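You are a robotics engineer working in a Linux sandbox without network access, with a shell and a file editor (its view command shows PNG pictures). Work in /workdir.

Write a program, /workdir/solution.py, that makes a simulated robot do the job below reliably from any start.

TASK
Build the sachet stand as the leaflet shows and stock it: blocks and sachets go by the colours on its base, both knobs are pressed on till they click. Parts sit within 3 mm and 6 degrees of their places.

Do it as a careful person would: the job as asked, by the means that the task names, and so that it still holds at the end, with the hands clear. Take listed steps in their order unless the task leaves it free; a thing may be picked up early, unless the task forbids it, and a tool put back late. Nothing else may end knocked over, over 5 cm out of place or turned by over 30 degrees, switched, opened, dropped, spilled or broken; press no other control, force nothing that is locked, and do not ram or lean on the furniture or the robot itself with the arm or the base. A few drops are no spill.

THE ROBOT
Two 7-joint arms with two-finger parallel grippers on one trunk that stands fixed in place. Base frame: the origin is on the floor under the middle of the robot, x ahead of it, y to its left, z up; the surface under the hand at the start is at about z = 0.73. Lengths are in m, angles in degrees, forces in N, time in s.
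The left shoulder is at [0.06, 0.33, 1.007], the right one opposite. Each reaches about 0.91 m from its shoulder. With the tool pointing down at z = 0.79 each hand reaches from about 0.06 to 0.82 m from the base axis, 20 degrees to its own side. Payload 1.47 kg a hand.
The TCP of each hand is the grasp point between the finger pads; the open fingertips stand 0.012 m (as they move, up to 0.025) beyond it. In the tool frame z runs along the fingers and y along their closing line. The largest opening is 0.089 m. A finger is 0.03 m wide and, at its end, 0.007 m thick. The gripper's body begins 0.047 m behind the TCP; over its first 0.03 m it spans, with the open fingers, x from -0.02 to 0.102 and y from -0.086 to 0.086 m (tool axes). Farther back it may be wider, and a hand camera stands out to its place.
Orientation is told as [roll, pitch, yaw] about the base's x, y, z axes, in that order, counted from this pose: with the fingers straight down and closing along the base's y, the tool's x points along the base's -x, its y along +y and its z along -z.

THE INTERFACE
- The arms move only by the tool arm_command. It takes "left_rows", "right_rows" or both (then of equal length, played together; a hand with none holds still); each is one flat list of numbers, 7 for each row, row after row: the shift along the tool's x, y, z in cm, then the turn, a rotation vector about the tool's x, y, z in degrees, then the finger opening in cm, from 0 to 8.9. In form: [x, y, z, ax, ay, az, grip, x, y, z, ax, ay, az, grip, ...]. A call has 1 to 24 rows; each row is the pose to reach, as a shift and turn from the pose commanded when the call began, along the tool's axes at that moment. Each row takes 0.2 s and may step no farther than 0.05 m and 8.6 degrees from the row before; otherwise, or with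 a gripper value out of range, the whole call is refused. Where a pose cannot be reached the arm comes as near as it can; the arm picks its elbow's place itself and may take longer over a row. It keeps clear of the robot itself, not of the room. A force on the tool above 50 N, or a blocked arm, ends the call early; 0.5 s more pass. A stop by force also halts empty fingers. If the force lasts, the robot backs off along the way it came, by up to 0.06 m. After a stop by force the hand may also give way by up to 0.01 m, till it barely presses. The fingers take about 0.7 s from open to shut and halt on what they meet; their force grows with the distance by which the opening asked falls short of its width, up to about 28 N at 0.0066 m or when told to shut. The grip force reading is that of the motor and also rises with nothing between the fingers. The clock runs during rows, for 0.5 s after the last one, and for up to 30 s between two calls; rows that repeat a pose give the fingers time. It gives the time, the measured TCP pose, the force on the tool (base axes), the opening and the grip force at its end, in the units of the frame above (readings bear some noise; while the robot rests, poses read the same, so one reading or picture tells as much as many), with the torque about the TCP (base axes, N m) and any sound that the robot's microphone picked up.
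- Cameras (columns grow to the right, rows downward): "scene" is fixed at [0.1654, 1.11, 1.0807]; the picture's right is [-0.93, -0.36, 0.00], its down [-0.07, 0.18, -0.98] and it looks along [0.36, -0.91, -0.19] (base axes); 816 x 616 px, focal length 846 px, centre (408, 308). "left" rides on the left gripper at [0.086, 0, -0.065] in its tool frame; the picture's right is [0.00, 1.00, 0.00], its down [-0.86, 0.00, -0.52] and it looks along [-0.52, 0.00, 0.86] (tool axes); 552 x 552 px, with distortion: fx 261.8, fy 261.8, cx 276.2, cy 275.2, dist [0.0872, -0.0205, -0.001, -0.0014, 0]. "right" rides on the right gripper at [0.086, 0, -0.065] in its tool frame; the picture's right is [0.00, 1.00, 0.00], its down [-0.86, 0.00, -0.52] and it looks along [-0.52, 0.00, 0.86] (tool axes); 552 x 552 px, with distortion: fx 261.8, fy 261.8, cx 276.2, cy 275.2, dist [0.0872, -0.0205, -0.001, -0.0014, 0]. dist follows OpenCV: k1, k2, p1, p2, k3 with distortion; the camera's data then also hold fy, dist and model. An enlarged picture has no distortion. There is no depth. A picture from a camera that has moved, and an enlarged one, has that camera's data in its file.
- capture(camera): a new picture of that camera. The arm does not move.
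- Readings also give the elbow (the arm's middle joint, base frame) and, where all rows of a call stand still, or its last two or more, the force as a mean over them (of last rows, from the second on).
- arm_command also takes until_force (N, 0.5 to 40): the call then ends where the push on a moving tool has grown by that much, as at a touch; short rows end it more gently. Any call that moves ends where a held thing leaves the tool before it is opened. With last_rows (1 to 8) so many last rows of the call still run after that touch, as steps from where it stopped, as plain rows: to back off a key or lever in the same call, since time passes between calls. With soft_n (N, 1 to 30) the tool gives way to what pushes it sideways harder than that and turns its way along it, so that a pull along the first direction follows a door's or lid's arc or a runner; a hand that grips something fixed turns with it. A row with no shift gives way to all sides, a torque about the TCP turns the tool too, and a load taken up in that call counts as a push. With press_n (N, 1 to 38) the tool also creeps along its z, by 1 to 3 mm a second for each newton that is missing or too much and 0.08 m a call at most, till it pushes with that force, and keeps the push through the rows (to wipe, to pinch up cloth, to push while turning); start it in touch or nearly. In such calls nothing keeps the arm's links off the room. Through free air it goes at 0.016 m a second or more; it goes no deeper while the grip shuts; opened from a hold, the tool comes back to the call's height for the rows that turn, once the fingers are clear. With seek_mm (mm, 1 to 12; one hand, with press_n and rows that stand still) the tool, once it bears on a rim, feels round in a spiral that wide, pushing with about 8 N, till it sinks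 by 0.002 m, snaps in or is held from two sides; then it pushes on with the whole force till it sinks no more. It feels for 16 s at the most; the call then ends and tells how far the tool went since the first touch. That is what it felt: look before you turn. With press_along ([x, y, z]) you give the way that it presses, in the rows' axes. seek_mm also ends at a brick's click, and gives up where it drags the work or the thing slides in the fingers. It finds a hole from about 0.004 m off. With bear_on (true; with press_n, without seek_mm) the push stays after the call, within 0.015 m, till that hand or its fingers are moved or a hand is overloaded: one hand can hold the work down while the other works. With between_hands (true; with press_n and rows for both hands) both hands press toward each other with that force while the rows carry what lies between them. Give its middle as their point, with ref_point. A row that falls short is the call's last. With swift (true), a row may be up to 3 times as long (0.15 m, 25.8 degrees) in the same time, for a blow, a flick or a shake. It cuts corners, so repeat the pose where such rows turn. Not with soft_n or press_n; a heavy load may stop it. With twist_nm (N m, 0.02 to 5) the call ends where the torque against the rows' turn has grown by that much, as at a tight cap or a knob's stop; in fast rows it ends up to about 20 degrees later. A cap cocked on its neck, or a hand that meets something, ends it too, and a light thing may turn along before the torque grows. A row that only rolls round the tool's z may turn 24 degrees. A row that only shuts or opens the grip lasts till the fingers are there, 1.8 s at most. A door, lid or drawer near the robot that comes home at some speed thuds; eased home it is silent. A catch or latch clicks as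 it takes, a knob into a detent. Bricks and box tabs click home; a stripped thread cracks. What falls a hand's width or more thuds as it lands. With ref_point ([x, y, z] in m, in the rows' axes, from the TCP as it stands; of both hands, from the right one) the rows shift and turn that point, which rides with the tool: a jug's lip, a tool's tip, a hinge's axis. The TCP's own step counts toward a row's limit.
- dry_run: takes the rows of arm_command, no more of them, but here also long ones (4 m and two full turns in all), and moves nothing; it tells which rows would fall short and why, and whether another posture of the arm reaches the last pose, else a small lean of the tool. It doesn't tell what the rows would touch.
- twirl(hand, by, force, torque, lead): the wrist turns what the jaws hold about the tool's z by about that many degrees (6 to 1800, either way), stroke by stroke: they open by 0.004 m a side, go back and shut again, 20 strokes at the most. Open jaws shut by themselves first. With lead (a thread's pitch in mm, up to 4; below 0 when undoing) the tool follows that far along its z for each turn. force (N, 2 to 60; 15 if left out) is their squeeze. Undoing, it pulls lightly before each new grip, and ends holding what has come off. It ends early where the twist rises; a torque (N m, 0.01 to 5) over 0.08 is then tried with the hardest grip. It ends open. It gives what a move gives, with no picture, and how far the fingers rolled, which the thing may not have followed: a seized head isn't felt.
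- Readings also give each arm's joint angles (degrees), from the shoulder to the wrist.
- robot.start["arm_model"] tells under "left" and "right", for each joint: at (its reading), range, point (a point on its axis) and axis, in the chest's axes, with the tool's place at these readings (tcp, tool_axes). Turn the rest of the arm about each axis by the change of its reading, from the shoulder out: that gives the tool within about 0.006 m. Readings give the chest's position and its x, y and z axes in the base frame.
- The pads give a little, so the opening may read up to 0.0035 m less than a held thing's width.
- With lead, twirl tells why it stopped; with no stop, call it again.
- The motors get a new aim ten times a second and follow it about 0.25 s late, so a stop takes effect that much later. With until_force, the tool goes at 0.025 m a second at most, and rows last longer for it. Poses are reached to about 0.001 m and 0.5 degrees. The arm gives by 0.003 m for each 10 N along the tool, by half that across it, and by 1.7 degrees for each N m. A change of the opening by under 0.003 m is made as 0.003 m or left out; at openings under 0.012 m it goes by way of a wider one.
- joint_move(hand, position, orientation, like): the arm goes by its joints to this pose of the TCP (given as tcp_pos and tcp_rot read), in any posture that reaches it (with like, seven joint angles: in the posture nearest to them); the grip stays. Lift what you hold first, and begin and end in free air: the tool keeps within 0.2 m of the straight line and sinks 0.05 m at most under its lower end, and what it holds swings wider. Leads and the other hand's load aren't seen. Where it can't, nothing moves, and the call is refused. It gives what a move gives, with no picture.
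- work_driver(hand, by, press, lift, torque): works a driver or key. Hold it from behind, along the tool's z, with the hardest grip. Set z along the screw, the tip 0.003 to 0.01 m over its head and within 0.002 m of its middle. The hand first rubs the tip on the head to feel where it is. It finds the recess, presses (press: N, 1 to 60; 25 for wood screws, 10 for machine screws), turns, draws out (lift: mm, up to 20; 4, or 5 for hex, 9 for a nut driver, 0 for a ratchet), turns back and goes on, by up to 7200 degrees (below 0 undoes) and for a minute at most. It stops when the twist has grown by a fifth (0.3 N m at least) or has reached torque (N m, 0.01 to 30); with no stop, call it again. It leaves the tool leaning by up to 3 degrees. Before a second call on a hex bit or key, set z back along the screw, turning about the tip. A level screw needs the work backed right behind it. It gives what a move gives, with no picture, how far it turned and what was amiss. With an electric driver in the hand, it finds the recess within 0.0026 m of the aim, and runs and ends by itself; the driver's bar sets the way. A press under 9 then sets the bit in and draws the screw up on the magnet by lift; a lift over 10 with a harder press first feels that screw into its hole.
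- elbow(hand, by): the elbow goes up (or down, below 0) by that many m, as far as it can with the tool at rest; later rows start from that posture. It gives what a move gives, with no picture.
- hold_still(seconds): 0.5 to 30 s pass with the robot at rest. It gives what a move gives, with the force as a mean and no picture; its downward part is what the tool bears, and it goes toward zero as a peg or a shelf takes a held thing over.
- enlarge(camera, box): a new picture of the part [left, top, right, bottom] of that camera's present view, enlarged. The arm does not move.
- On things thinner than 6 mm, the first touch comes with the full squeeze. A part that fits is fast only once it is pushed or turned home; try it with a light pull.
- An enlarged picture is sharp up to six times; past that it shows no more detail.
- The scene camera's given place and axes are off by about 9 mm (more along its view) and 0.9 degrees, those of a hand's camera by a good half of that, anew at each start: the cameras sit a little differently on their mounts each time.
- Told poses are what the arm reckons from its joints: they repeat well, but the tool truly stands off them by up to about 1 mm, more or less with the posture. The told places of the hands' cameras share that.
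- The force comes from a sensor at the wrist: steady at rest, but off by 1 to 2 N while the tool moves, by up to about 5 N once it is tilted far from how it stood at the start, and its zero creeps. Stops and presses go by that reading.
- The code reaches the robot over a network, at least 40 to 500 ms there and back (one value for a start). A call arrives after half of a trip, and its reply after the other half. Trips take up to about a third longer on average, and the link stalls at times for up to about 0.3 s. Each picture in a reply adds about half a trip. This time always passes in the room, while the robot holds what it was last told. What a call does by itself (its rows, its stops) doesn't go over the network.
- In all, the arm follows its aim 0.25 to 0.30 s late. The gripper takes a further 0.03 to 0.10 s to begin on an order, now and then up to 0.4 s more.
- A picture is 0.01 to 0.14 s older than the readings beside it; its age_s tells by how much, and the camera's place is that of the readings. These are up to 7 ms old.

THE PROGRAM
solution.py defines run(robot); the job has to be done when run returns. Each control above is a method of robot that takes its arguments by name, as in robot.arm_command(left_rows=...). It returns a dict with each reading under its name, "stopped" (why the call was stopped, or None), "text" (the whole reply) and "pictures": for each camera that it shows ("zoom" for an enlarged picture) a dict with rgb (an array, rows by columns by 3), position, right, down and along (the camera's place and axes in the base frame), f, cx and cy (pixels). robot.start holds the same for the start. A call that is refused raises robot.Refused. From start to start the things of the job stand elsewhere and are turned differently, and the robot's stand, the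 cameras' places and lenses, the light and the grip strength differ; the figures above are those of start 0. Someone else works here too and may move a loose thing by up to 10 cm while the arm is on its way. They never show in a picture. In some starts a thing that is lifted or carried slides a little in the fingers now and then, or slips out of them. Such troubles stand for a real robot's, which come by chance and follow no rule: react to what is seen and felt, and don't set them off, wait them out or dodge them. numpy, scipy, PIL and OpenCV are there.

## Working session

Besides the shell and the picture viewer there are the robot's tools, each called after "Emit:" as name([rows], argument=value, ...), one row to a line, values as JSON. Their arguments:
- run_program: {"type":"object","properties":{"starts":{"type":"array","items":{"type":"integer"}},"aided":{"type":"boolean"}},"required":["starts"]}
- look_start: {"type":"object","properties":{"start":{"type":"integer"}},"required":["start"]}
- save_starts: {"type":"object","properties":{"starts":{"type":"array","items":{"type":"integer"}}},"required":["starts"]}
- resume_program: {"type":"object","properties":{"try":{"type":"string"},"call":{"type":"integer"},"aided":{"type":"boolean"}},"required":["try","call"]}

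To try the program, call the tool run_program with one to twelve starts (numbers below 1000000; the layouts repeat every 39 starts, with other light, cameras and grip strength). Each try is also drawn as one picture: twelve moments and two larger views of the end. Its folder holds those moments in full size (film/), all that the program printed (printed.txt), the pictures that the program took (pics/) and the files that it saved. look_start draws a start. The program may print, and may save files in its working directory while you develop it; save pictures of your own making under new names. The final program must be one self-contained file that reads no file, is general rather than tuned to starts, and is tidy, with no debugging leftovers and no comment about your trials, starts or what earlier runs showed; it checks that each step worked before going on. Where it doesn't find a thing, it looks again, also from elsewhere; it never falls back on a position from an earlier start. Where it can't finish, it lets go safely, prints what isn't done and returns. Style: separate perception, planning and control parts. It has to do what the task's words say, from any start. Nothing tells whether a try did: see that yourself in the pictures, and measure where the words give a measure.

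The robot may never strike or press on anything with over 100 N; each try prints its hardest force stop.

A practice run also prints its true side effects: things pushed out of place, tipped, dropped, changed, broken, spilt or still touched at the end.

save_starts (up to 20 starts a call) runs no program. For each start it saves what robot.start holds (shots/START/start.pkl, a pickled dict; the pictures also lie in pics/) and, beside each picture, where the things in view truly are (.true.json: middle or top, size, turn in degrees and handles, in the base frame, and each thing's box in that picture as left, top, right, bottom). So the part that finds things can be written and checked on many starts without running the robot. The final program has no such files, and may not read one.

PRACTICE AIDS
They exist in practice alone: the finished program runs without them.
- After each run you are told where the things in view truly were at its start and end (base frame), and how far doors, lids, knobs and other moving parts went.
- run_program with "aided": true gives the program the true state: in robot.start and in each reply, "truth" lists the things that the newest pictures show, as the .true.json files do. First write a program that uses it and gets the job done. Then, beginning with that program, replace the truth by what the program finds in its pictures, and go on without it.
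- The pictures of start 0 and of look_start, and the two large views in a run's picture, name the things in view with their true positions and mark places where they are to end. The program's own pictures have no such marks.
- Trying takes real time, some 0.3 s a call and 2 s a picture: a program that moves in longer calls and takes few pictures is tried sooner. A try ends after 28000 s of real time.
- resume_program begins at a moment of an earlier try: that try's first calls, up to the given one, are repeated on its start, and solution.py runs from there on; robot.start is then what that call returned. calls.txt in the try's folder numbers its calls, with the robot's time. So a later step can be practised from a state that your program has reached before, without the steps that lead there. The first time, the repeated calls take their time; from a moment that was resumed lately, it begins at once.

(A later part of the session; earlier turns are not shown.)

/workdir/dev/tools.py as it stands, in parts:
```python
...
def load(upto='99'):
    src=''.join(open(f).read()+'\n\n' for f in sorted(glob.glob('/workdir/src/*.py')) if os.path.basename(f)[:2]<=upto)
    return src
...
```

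View /workdir/tmp/m.png

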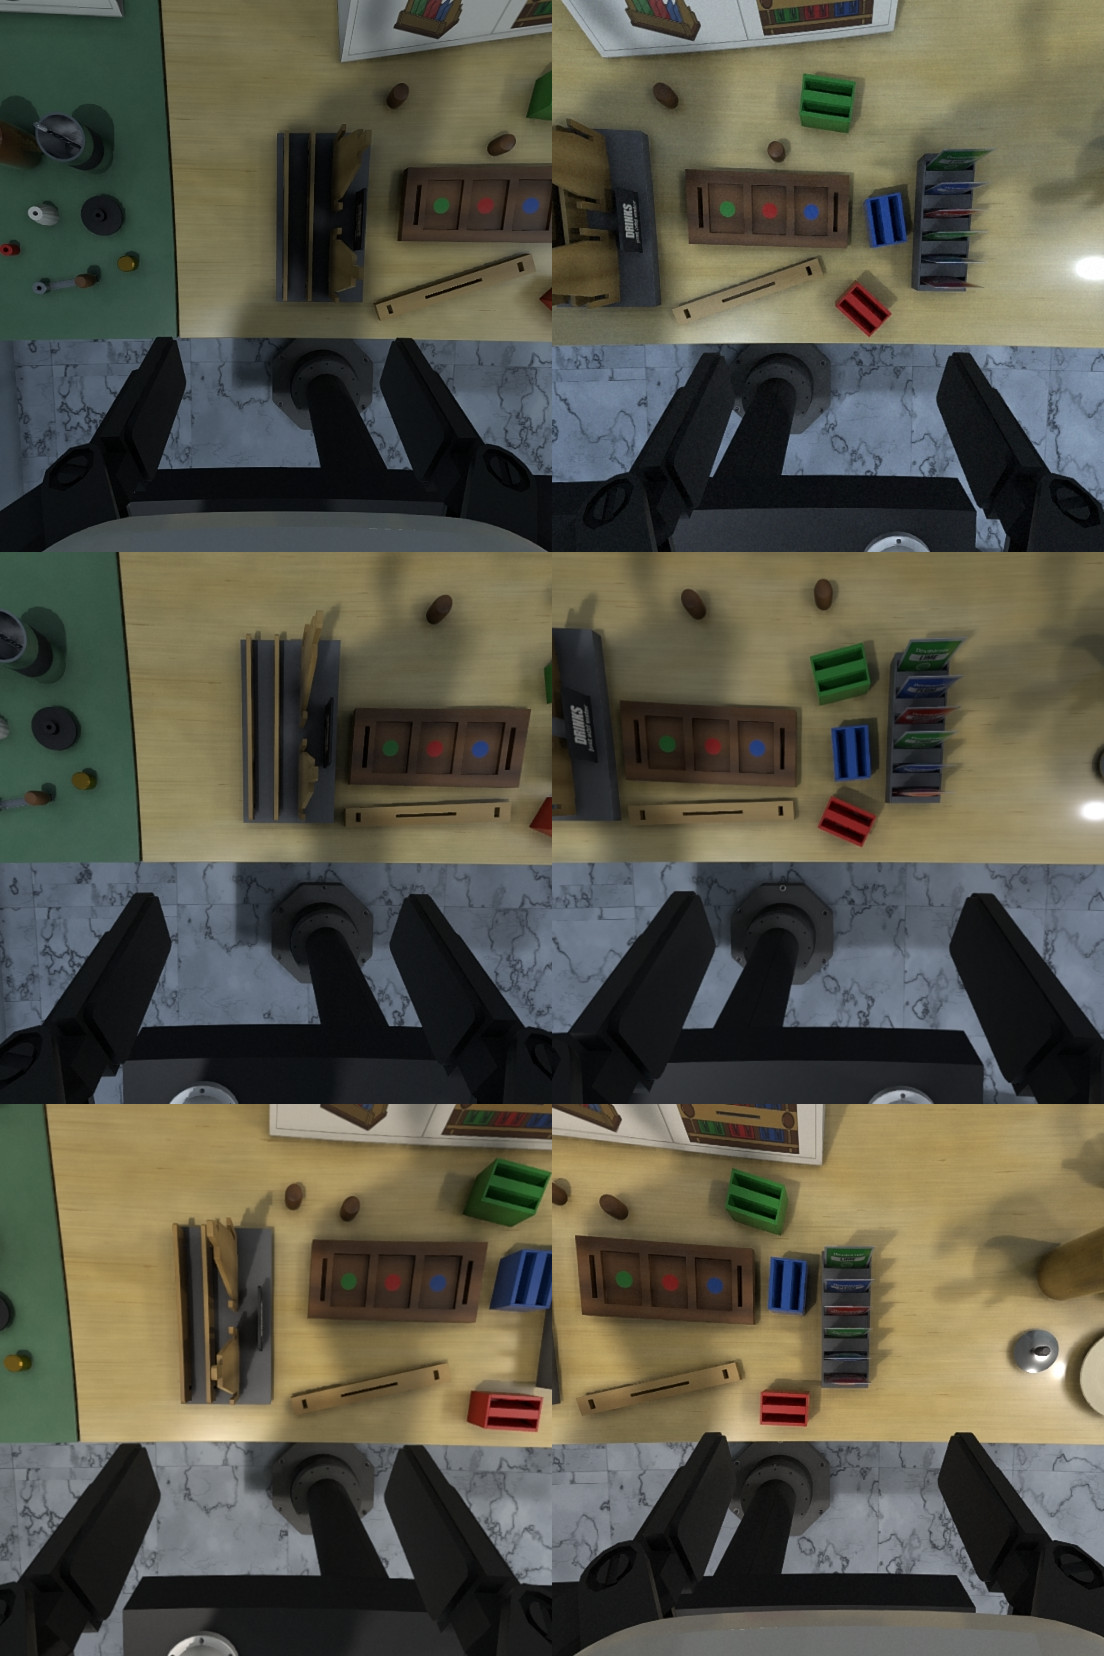

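```bash
cd /workdir && cat runs/009_start0/pics/018_left.json; echo; cat runs/009_start0/pics/019_zoom.json; echo; cat runs/009_start0/printed.txt | cut -c1-330 | head -60; cat dev/e6.py
```

```text
{"position": [0.7818, 0.1262, 1.0141], "right": [0.0018, -1.0, -0.0025], "down": [-0.8556, -0.0028, 0.5176], "along": [-0.5176, 0.0012, -0.8556], "f": 261.8, "cx": 276.2, "cy": 275.2, "fy": 261.8, "dist": [0.0872, -0.0205, -0.001, -0.0014, 0], "model": "radial", "age_s": 0.043}
{"position": [0.7818, 0.1261, 1.0136], "right": [0.0017, -1.0, -0.0029], "down": [-0.8553, -0.003, 0.5182], "along": [-0.5182, 0.0015, -0.8553], "f": 519.6, "cx": 276.6, "cy": 140.6, "age_s": 0.026}
right swing [ 450. -400. 1020.] [-10. -16.  -0. 124.  -0.  71. -10.] [-1.070e+01 -1.570e+01  4.000e-01  1.243e+02  1.000e-01  7.150e+01
 -1.040e+01]
left swing [657. 125. 858.] [ 22.  28.  -2. 102.  -7.  36.  25.] [ 22.2  28.5  -2.4 101.5  -6.7  36.1  25.1]
left swing [695. 125. 882.] [ 18.  45.   0.  66.  -0.  69. -62.] [ 17.2  44.6   1.3  66.3  -1.   69.  -61.4]
left swing [638. 104. 889.] [  29.   24.   -5.  103.  -19.   40. -122.] [  27.9   24.2   -3.4  103.1  -19.7   40.1 -121.3]
right swing [ 450. -400. 1020.] [-10. -16.  -0. 124.  -0.  71. -10.] [-10.7 -15.7   0.4 124.3   0.2  71.5 -10.4]
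left swing [695. 125. 950.] [18. 44.  0. 57. -0. 80. 18.] [18.4 43.8 -1.  56.6  0.6 79.7 17.7]
at left 21.2 [695.1 124.8 762.5] [-1.000e-01  0.000e+00 -1.799e+02] F [-0.3  0.3  0.2] T [-0.04 -0.04  0.  ] w 44.4 0.1 None {}
shut left 22.7 [695.1 124.7 762.4] [-1.000e-01  0.000e+00 -1.799e+02] F [0.  0.3 0.1] T [-0.04  0.    0.  ] w 25.6 28.3 None {}
lifted left 25.4 [695.  125.  950.2] [-1.000e-01  0.000e+00 -1.799e+02] F [-0.2 -0.1  0.2] T [ 0.   -0.01  0.  ] w 25.6 28.1 None {}
right swing [ 500. -107. 1134.] [  3.  -7.   3. 111.  52.  77.  83.] [-1.000e-01 -7.100e+00  6.000e+00  1.105e+02  5.210e+01  7.720e+01
  8.310e+01]
rolled left 37.2 [ 499.8   29.9 1040.5] [ 40.2   0.  180. ] F [-0.2  0.7 -0.1] T [-0.1  -0.05  0.01] w 25.6 28.2 None {}
rolled left 38.8 [ 500.3   30.1 1039.8] [ 70.1   0.  180. ] F [ 0.1  0.9 -0.9] T [-0.2  -0.02  0.01] w 25.6 27.7 None {}
right swing [ 450. -400. 1020.] [-10. -16.  -0. 124.  -0.  71. -10.] [ -9.7 -16.   -0.4 124.7  -0.2  71.1 -10. ]
back left 52.5 [695.2 124.6 762.1] [ 1.000e-01  1.000e-01 -1.798e+02] F [-0.5  0.4  0.7] T [-0.04 -0.03  0.01] w 25.6 27.5 None {}
right swing [ 450. -400. 1020.] [-10. -16.  -0. 124.  -0.  71. -10.] [ -9.7 -15.9  -0.4 124.7  -0.2  71.1  -9.8]
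left swing [458.  63. 950.] [ 34.   3.   0. 116.  -0.  61. 132.] [ 34.    2.8  -0.3 116.5   0.   60.5 131.6]
at left 64.9 [457.7  63.2 757.3] [  0.    0.1 -81.7] F [-0.5  0.1  0.4] T [-0.02 -0.07  0.  ] w 49.6 0.1 None {}
shut left 66.3 [457.5  63.2 757.4] [  0.    0.1 -81.7] F [-0.4  0.1  0.1] T [-0.01 -0.06  0.01] w 30.0 27.8 None {}
lifted left 69.0 [457.7  63.2 949.5] [  0.    0.1 -81.7] F [-0.1  0.3 -0.2] T [-0.04  0.    0.  ] w 30.0 27.4 None {}
right swing [ 500. -107. 1134.] [  3.  -7.   3. 111.  52.  77.  83.] [  2.2  -7.    3.9 110.6  51.8  76.9  83.2]
rolled left 82.2 [ 499.6   29.7 1039.5] [ 4.000e+01 -1.000e-01 -1.798e+02] F [-0.3  1.  -0.7] T [-0.15 -0.06  0.02] w 30.0 27.7 None {}
rolled left 84.0 [ 500.1   30.3 1040.2] [  69.9   -0.2 -179.8] F [ 0.1  1.2 -1.1] T [-0.16 -0.02  0.01] w 30.0 27.5 None {}
right swing [ 450. -400. 1020.] [-10. -16.  -0. 124.  -0.  71. -10.] [ -8.2 -15.7  -1.9 124.4  -0.4  71.3  -9.7]
back left 97.6 [458.   63.  757.4] [ -0.2   0.1 -81.7] F [-0.5  0.5  1.7] T [ 0.2  -0.01  0.05] w 30.0 27.7 None {}
left swing [ 450.  400. 1020.] [-10. -16.   0. 124.  -0.  71. -10.] [ -8.3 -15.7  -1.6 124.5  -0.6  71.2  -9.6]
right swing [ 455. -145.  950.] [ 25.  -5.  -0. 126.  -0.  60.  37.] [ 23.8  -5.4   1.1 125.9   0.3  59.2  36.9]
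at right 111.5 [ 454.2 -144.8  768.7] [-1.000e-01 -1.000e-01  1.679e+02] F [-0.2  0.1  0.1] T [ 0.   -0.06  0.01] w 72.0 0.2 None {}
shut right 113.5 [ 454.  -144.9  768.8] [-1.000e-01 -1.000e-01  1.679e+02] F [-0.2 -0.1  0.2] T [ 0.02 -0.06  0.  ] w 52.0 28.1 None {}
lifted right 116.1 [ 454.  -144.6  950.3] [  0.   -0.2 167.9] F [-0.2  0.2 -0.8] T [-0.02 -0.05 -0.01] w 52.0 27.9 None {}
left swing [ 500.  107. 1134.] [  3.  -7.   3. 111.  52.  77.  83.] [ -2.3  -6.9   7.8 110.3  52.5  77.6  82.7]
rolled right 127.7 [ 500.3  -29.4 1040. ] [ -39.9   -0.4 -179.8] F [-1.  -0.4 -0.4] T [ 0.02 -0.13 -0.14] w 52.0 26.9 None {}
rolled right 129.3 [ 499.8  -29.2 1040.4] [-6.980e+01 -1.000e-01 -1.798e+02] F [-1.5 -0.7 -0.1] T [-0.03 -0.1  -0.25] w 52.0 26.5 None {}
left swing [ 450.  400. 1020.] [-10. -16.   0. 124.  -0.  71. -10.] [ -7.6 -15.6  -2.3 124.4  -0.7  71.3  -9.9]
back right 140.9 [ 454.1 -144.7  775.8] [ 0.000e+00 -1.000e-01  1.682e+02] F [-0.5 -0.3  0.3] T [ 0.01 -0.1  -0.02] w 52.0 26.8 stopped in row 12 (right hand): the force on the tool changed by as much as was asked; the commanded pose now lies on the row's line, as far along as the tool got {}
left swing [ 450.  400. 1020.] [-10. -16.   0. 124.  -0.  71. -10.] [ -7.6 -15.6  -2.3 124.3  -0.7  71.4  -9.8]
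right swing [ 509. -235.  950.] [ 12.  -1.  -0. 121.  -0.  60. -78.] [ 18.5  -0.9  -6.5 120.8  -0.2  60.2 -77.9]
at right 151.4 [ 509.1 -234.8  815.4] [  0.   0. -90.] F [-0.2  0.4 -0.2] T [-0.05 -0.06 -0.01] w 30.0 0.0 None {}
shut right 152.9 [ 509.1 -234.8  815.5] [  0.   0. -90.] F [-0.4  0.3  0. ] T [-0.04 -0.07 -0.01] w 6.4 27.8 None {}
lifted right 154.9 [ 508.7 -235.3  950.2] [  0.   0. -90.] F [-0.4  0.3 -0.2] T [-0.05 -0.07 -0.01] w 6.4 28.2 None {}
left swing [ 500.  107. 1134.] [  3.  -7.   3. 111.  52.  77.  83.] [ -1.6  -7.2   7.3 110.7  52.3  77.2  83. ]
rolled right 167.9 [ 499.9  -29.6 1040.9] [-40.1   0.  180. ] F [-1.1 -0.4 -0.2] T [ 0.05 -0.12 -0.13] w 6.4 27.4 None {}
rolled right 169.5 [ 500.4  -30.3 1040.5] [ -70.2   -0.2 -179.9] F [-1.3 -0.7 -0.2] T [ 0.02 -0.09 -0.24] w 6.4 27.7 None {}
left swing [ 450.  400. 1020.] [-10. -16.   0. 124.  -0.  71. -10.] [-9.800e+00 -1.560e+01 -3.000e-01  1.243e+02 -1.000e-01  7.140e+01
 -1.000e+01]
back right 182.2 [ 509.3 -234.6  815.6] [  0.   -0.2 -90. ] F [-0.2 -0.1 -0.3] T [ 0.01 -0.05 -0.01] w 6.4 27.4 None {}
def run(robot):
  try:
    L=Hand(robot,'left');R=Hand(robot,'right')
    sw(R,tool_pose((450,-400,1020),180))
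    S=np.array([500,0,1020.])
    for yaw,pitch,d in ((180,15,200),(100,0,220),(20,-20,240)):
        sw(L,aimat((695,125,745),d,yaw,pitch,8)); shot(L,'knob',box(675,715,105,145,730,760))
    def show(A,B,name,P,yaw0,g,hw,down):
        sg=1 if A is L else -1
        sw(B,tool_pose((450,-sg*400,1020),180))
        sw(A,tool_pose((P[0],P[1],950),yaw0))
        A.opening=g; A.go(tool_pose((P[0],P[1],P[2]+40),yaw0)); A.move(tool_pose(P,yaw0),step=10,until_force=8); st(A,'at')
        A.grip(0); st(A,'shut'); A.go(tool_pose((P[0],P[1],950),yaw0),step=20); st(A,'lifted')
        shot(A,name+'own'); shot(A,name+'ownz',apply(A.measured,box(-40,40,-40,40,0,down)))
        A.go(tool_pose(S,180))
        sw(B,aimat(S,230,sg*90,-50,14)); c=S+[0,0,-down/2]
        shot(B,name+'side',apply(A.measured,box(-hw,hw,-hw,hw,-10,down+5)),other=A.measured)
        A.go(tool_pose(S,180-sg*70)); shot(B,name+'side',apply(A.measured,box(-hw,hw,-hw,hw,-10,down+5)),other=A.measured)
        A.go(tool_pose(S,180))
        for roll in (40,70):
            A.go(tool_pose(S+[0,sg*30,20],180,0,sg*roll)); st(A,'rolled')
            shot(B,name+'under',apply(A.measured,box(-hw,hw,-min(hw,35),min(hw,35),down-10,down+5)),other=A.measured)
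            if name=='bar': shot(B,name+'under',apply(A.measured,box(85,130,-18,18,down-10,down+5)),other=A.measured)
        A.go(tool_pose(S,180)); sw(B,tool_pose((450,-sg*400,1020),180))
        A.go(tool_pose((P[0],P[1],950),yaw0)); A.go(tool_pose(np.array(P)+[0,0,45],yaw0)); A.move(tool_pose(P,yaw0),step=4,until_force=6); st(A,'back'); A.grip(g); A.go(tool_pose((P[0],P[1],950),yaw0))
    show(L,R,'knob',(695,125,762),180,44,22,32)
    show(L,R,'bar',(458.5,63.2,757),278,50,130,27)
    show(R,L,'block',(455,-145,768),168,72,45,38)
    show(R,L,'sachet',(509,-235,815),270,30,45,82)
  finally: save()
```

```bash
cd /workdir && df -h . | tail -1; free -g | head -2; python3 - <<'E'
import pickle,numpy as np
np.set_printoptions(suppress=True,precision=3)
d=pickle.load(open('shots/0/start.pkl','rb'))
m=d['arm_model']['left']; print(np.array(m['range'])); print(np.array(m['point']))
E
cat start0/pics/000_scene.true.json 2>/dev/null | head -5; python3 - <<'E'
import json
d=json.load(open('/workdir/shots/0/pics/000_scene.true.json'))
for t in d['things']: print(t)
E
```

```text
/dev/vda        252G  1.9G   80G   3% /
               total        used        free      shared  buff/cache   available
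Mem:               3           0           3           0           0           3
[[-175.  175.]
 [-116.  118.]
 [-175.  175.]
 [  -3.  181.]
 [-175.  175.]
 [ -95.  178.]
 [-175.  175.]]
[[0.06  0.33  0.   ]
 [0.06  0.33  0.   ]
 [0.069 0.459 0.263]
 [0.116 0.439 0.271]
 [0.422 0.268 0.244]
 [0.422 0.268 0.244]
 [0.484 0.224 0.147]]
{'name': 'stand base', 'centre': [0.587, 0.039, 0.738], 'size': [0.25, 0.112, 0.016], 'yaw': -83.0, 'tilt': 0, 'foot_top_z': [0.73, 0.746], 'box': [402, 353, 461, 416]}
{'name': 'end board', 'centre': [0.527, 0.272, 0.816], 'size': [0.11, 0.006, 0.162], 'yaw': 0.0, 'tilt': 0, 'foot_top_z': [0.735, 0.897], 'box': [336, 305, 428, 443]}
{'name': 'side rail', 'centre': [0.595, 0.348, 0.755], 'size': [0.25, 0.006, 0.04], 'yaw': 0.0, 'tilt': 0, 'foot_top_z': [0.735, 0.775], 'box': [196, 411, 404, 469]}
{'name': 'end board', 'centre': [0.663, 0.272, 0.816], 'size': [0.11, 0.006, 0.162], 'yaw': 0.0, 'tilt': 0, 'foot_top_z': [0.735, 0.897], 'box': [233, 296, 318, 414]}
{'name': 'side rail', 'centre': [0.595, 0.31, 0.755], 'size': [0.25, 0.006, 0.04], 'yaw': 0.0, 'tilt': 0, 'foot_top_z': [0.735, 0.775], 'box': [215, 401, 417, 456]}
{'name': 'top bar', 'centre': [0.459, 0.063, 0.736], 'size': [0.25, 0.03, 0.012], 'yaw': -82.0, 'tilt': 0, 'foot_top_z': [0.73, 0.742], 'box': [463, 368, 511, 435]}
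{'name': 'drinks sign', 'centre': [0.595, 0.234, 0.758], 'size': [0.09, 0.004, 0.047], 'yaw': 0.0, 'tilt': 0, 'foot_top_z': [0.735, 0.782], 'box': [307, 386, 350, 417]}
{'name': 'sachet block', 'centre': [0.716, -0.056, 0.748], 'size': [0.074, 0.052, 0.036], 'yaw': 6.0, 'tilt': 0, 'foot_top_z': [0.73, 0.766], 'box': [324, 334, 363, 367]}
{'name': 'lime sachet', 'centre': [0.58, -0.235, 0.775], 'size': [0.065, 0.009, 0.082], 'yaw': -90.0, 'tilt': 2, 'foot_top_z': [0.734, 0.816], 'box': [462, 291, 475, 330]}
{'name': 'lime sachet', 'centre': [0.682, -0.235, 0.775], 'size': [0.065, 0.009, 0.082], 'yaw': -90.0, 'tilt': 2, 'foot_top_z': [0.734, 0.816], 'box': [405, 287, 420, 325]}
{'name': 'sachet block', 'centre': [0.455, -0.145, 0.748], 'size': [0.074, 0.052, 0.036], 'yaw': -12.0, 'tilt': 0, 'foot_top_z': [0.73, 0.766], 'box': [499, 335, 558, 371]}
{'name': 'cherry sachet', 'centre': [0.509, -0.235, 0.775], 'size': [0.065, 0.009, 0.082], 'yaw': -90.0, 'tilt': 2, 'foot_top_z': [0.734, 0.816], 'box': [504, 294, 516, 333]}
{'name': 'cherry sachet', 'centre': [0.611, -0.235, 0.775], 'size': [0.065, 0.009, 0.082], 'yaw': -90.0, 'tilt': 2, 'foot_top_z': [0.734, 0.816], 'box': [445, 290, 458, 328]}
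{'name': 'sachet block', 'centre': [0.644, -0.151, 0.748], 'size': [0.074, 0.052, 0.036], 'yaw': -3.0, 'tilt': 0, 'foot_top_z': [0.73, 0.766], 'box': [393, 325, 443, 355]}
{'name': 'plum sachet', 'centre': [0.543, -0.235, 0.775], 'size': [0.065, 0.009, 0.082], 'yaw': -90.0, 'tilt': 2, 'foot_top_z': [0.734, 0.816], 'box': [484, 293, 496, 332]}
{'name': 'plum sachet', 'centre': [0.645, -0.235, 0.775], 'size': [0.065, 0.009, 0.082], 'yaw': -90.0, 'tilt': 2, 'foot_top_z': [0.734, 0.816], 'box': [426, 288, 440, 327]}
```

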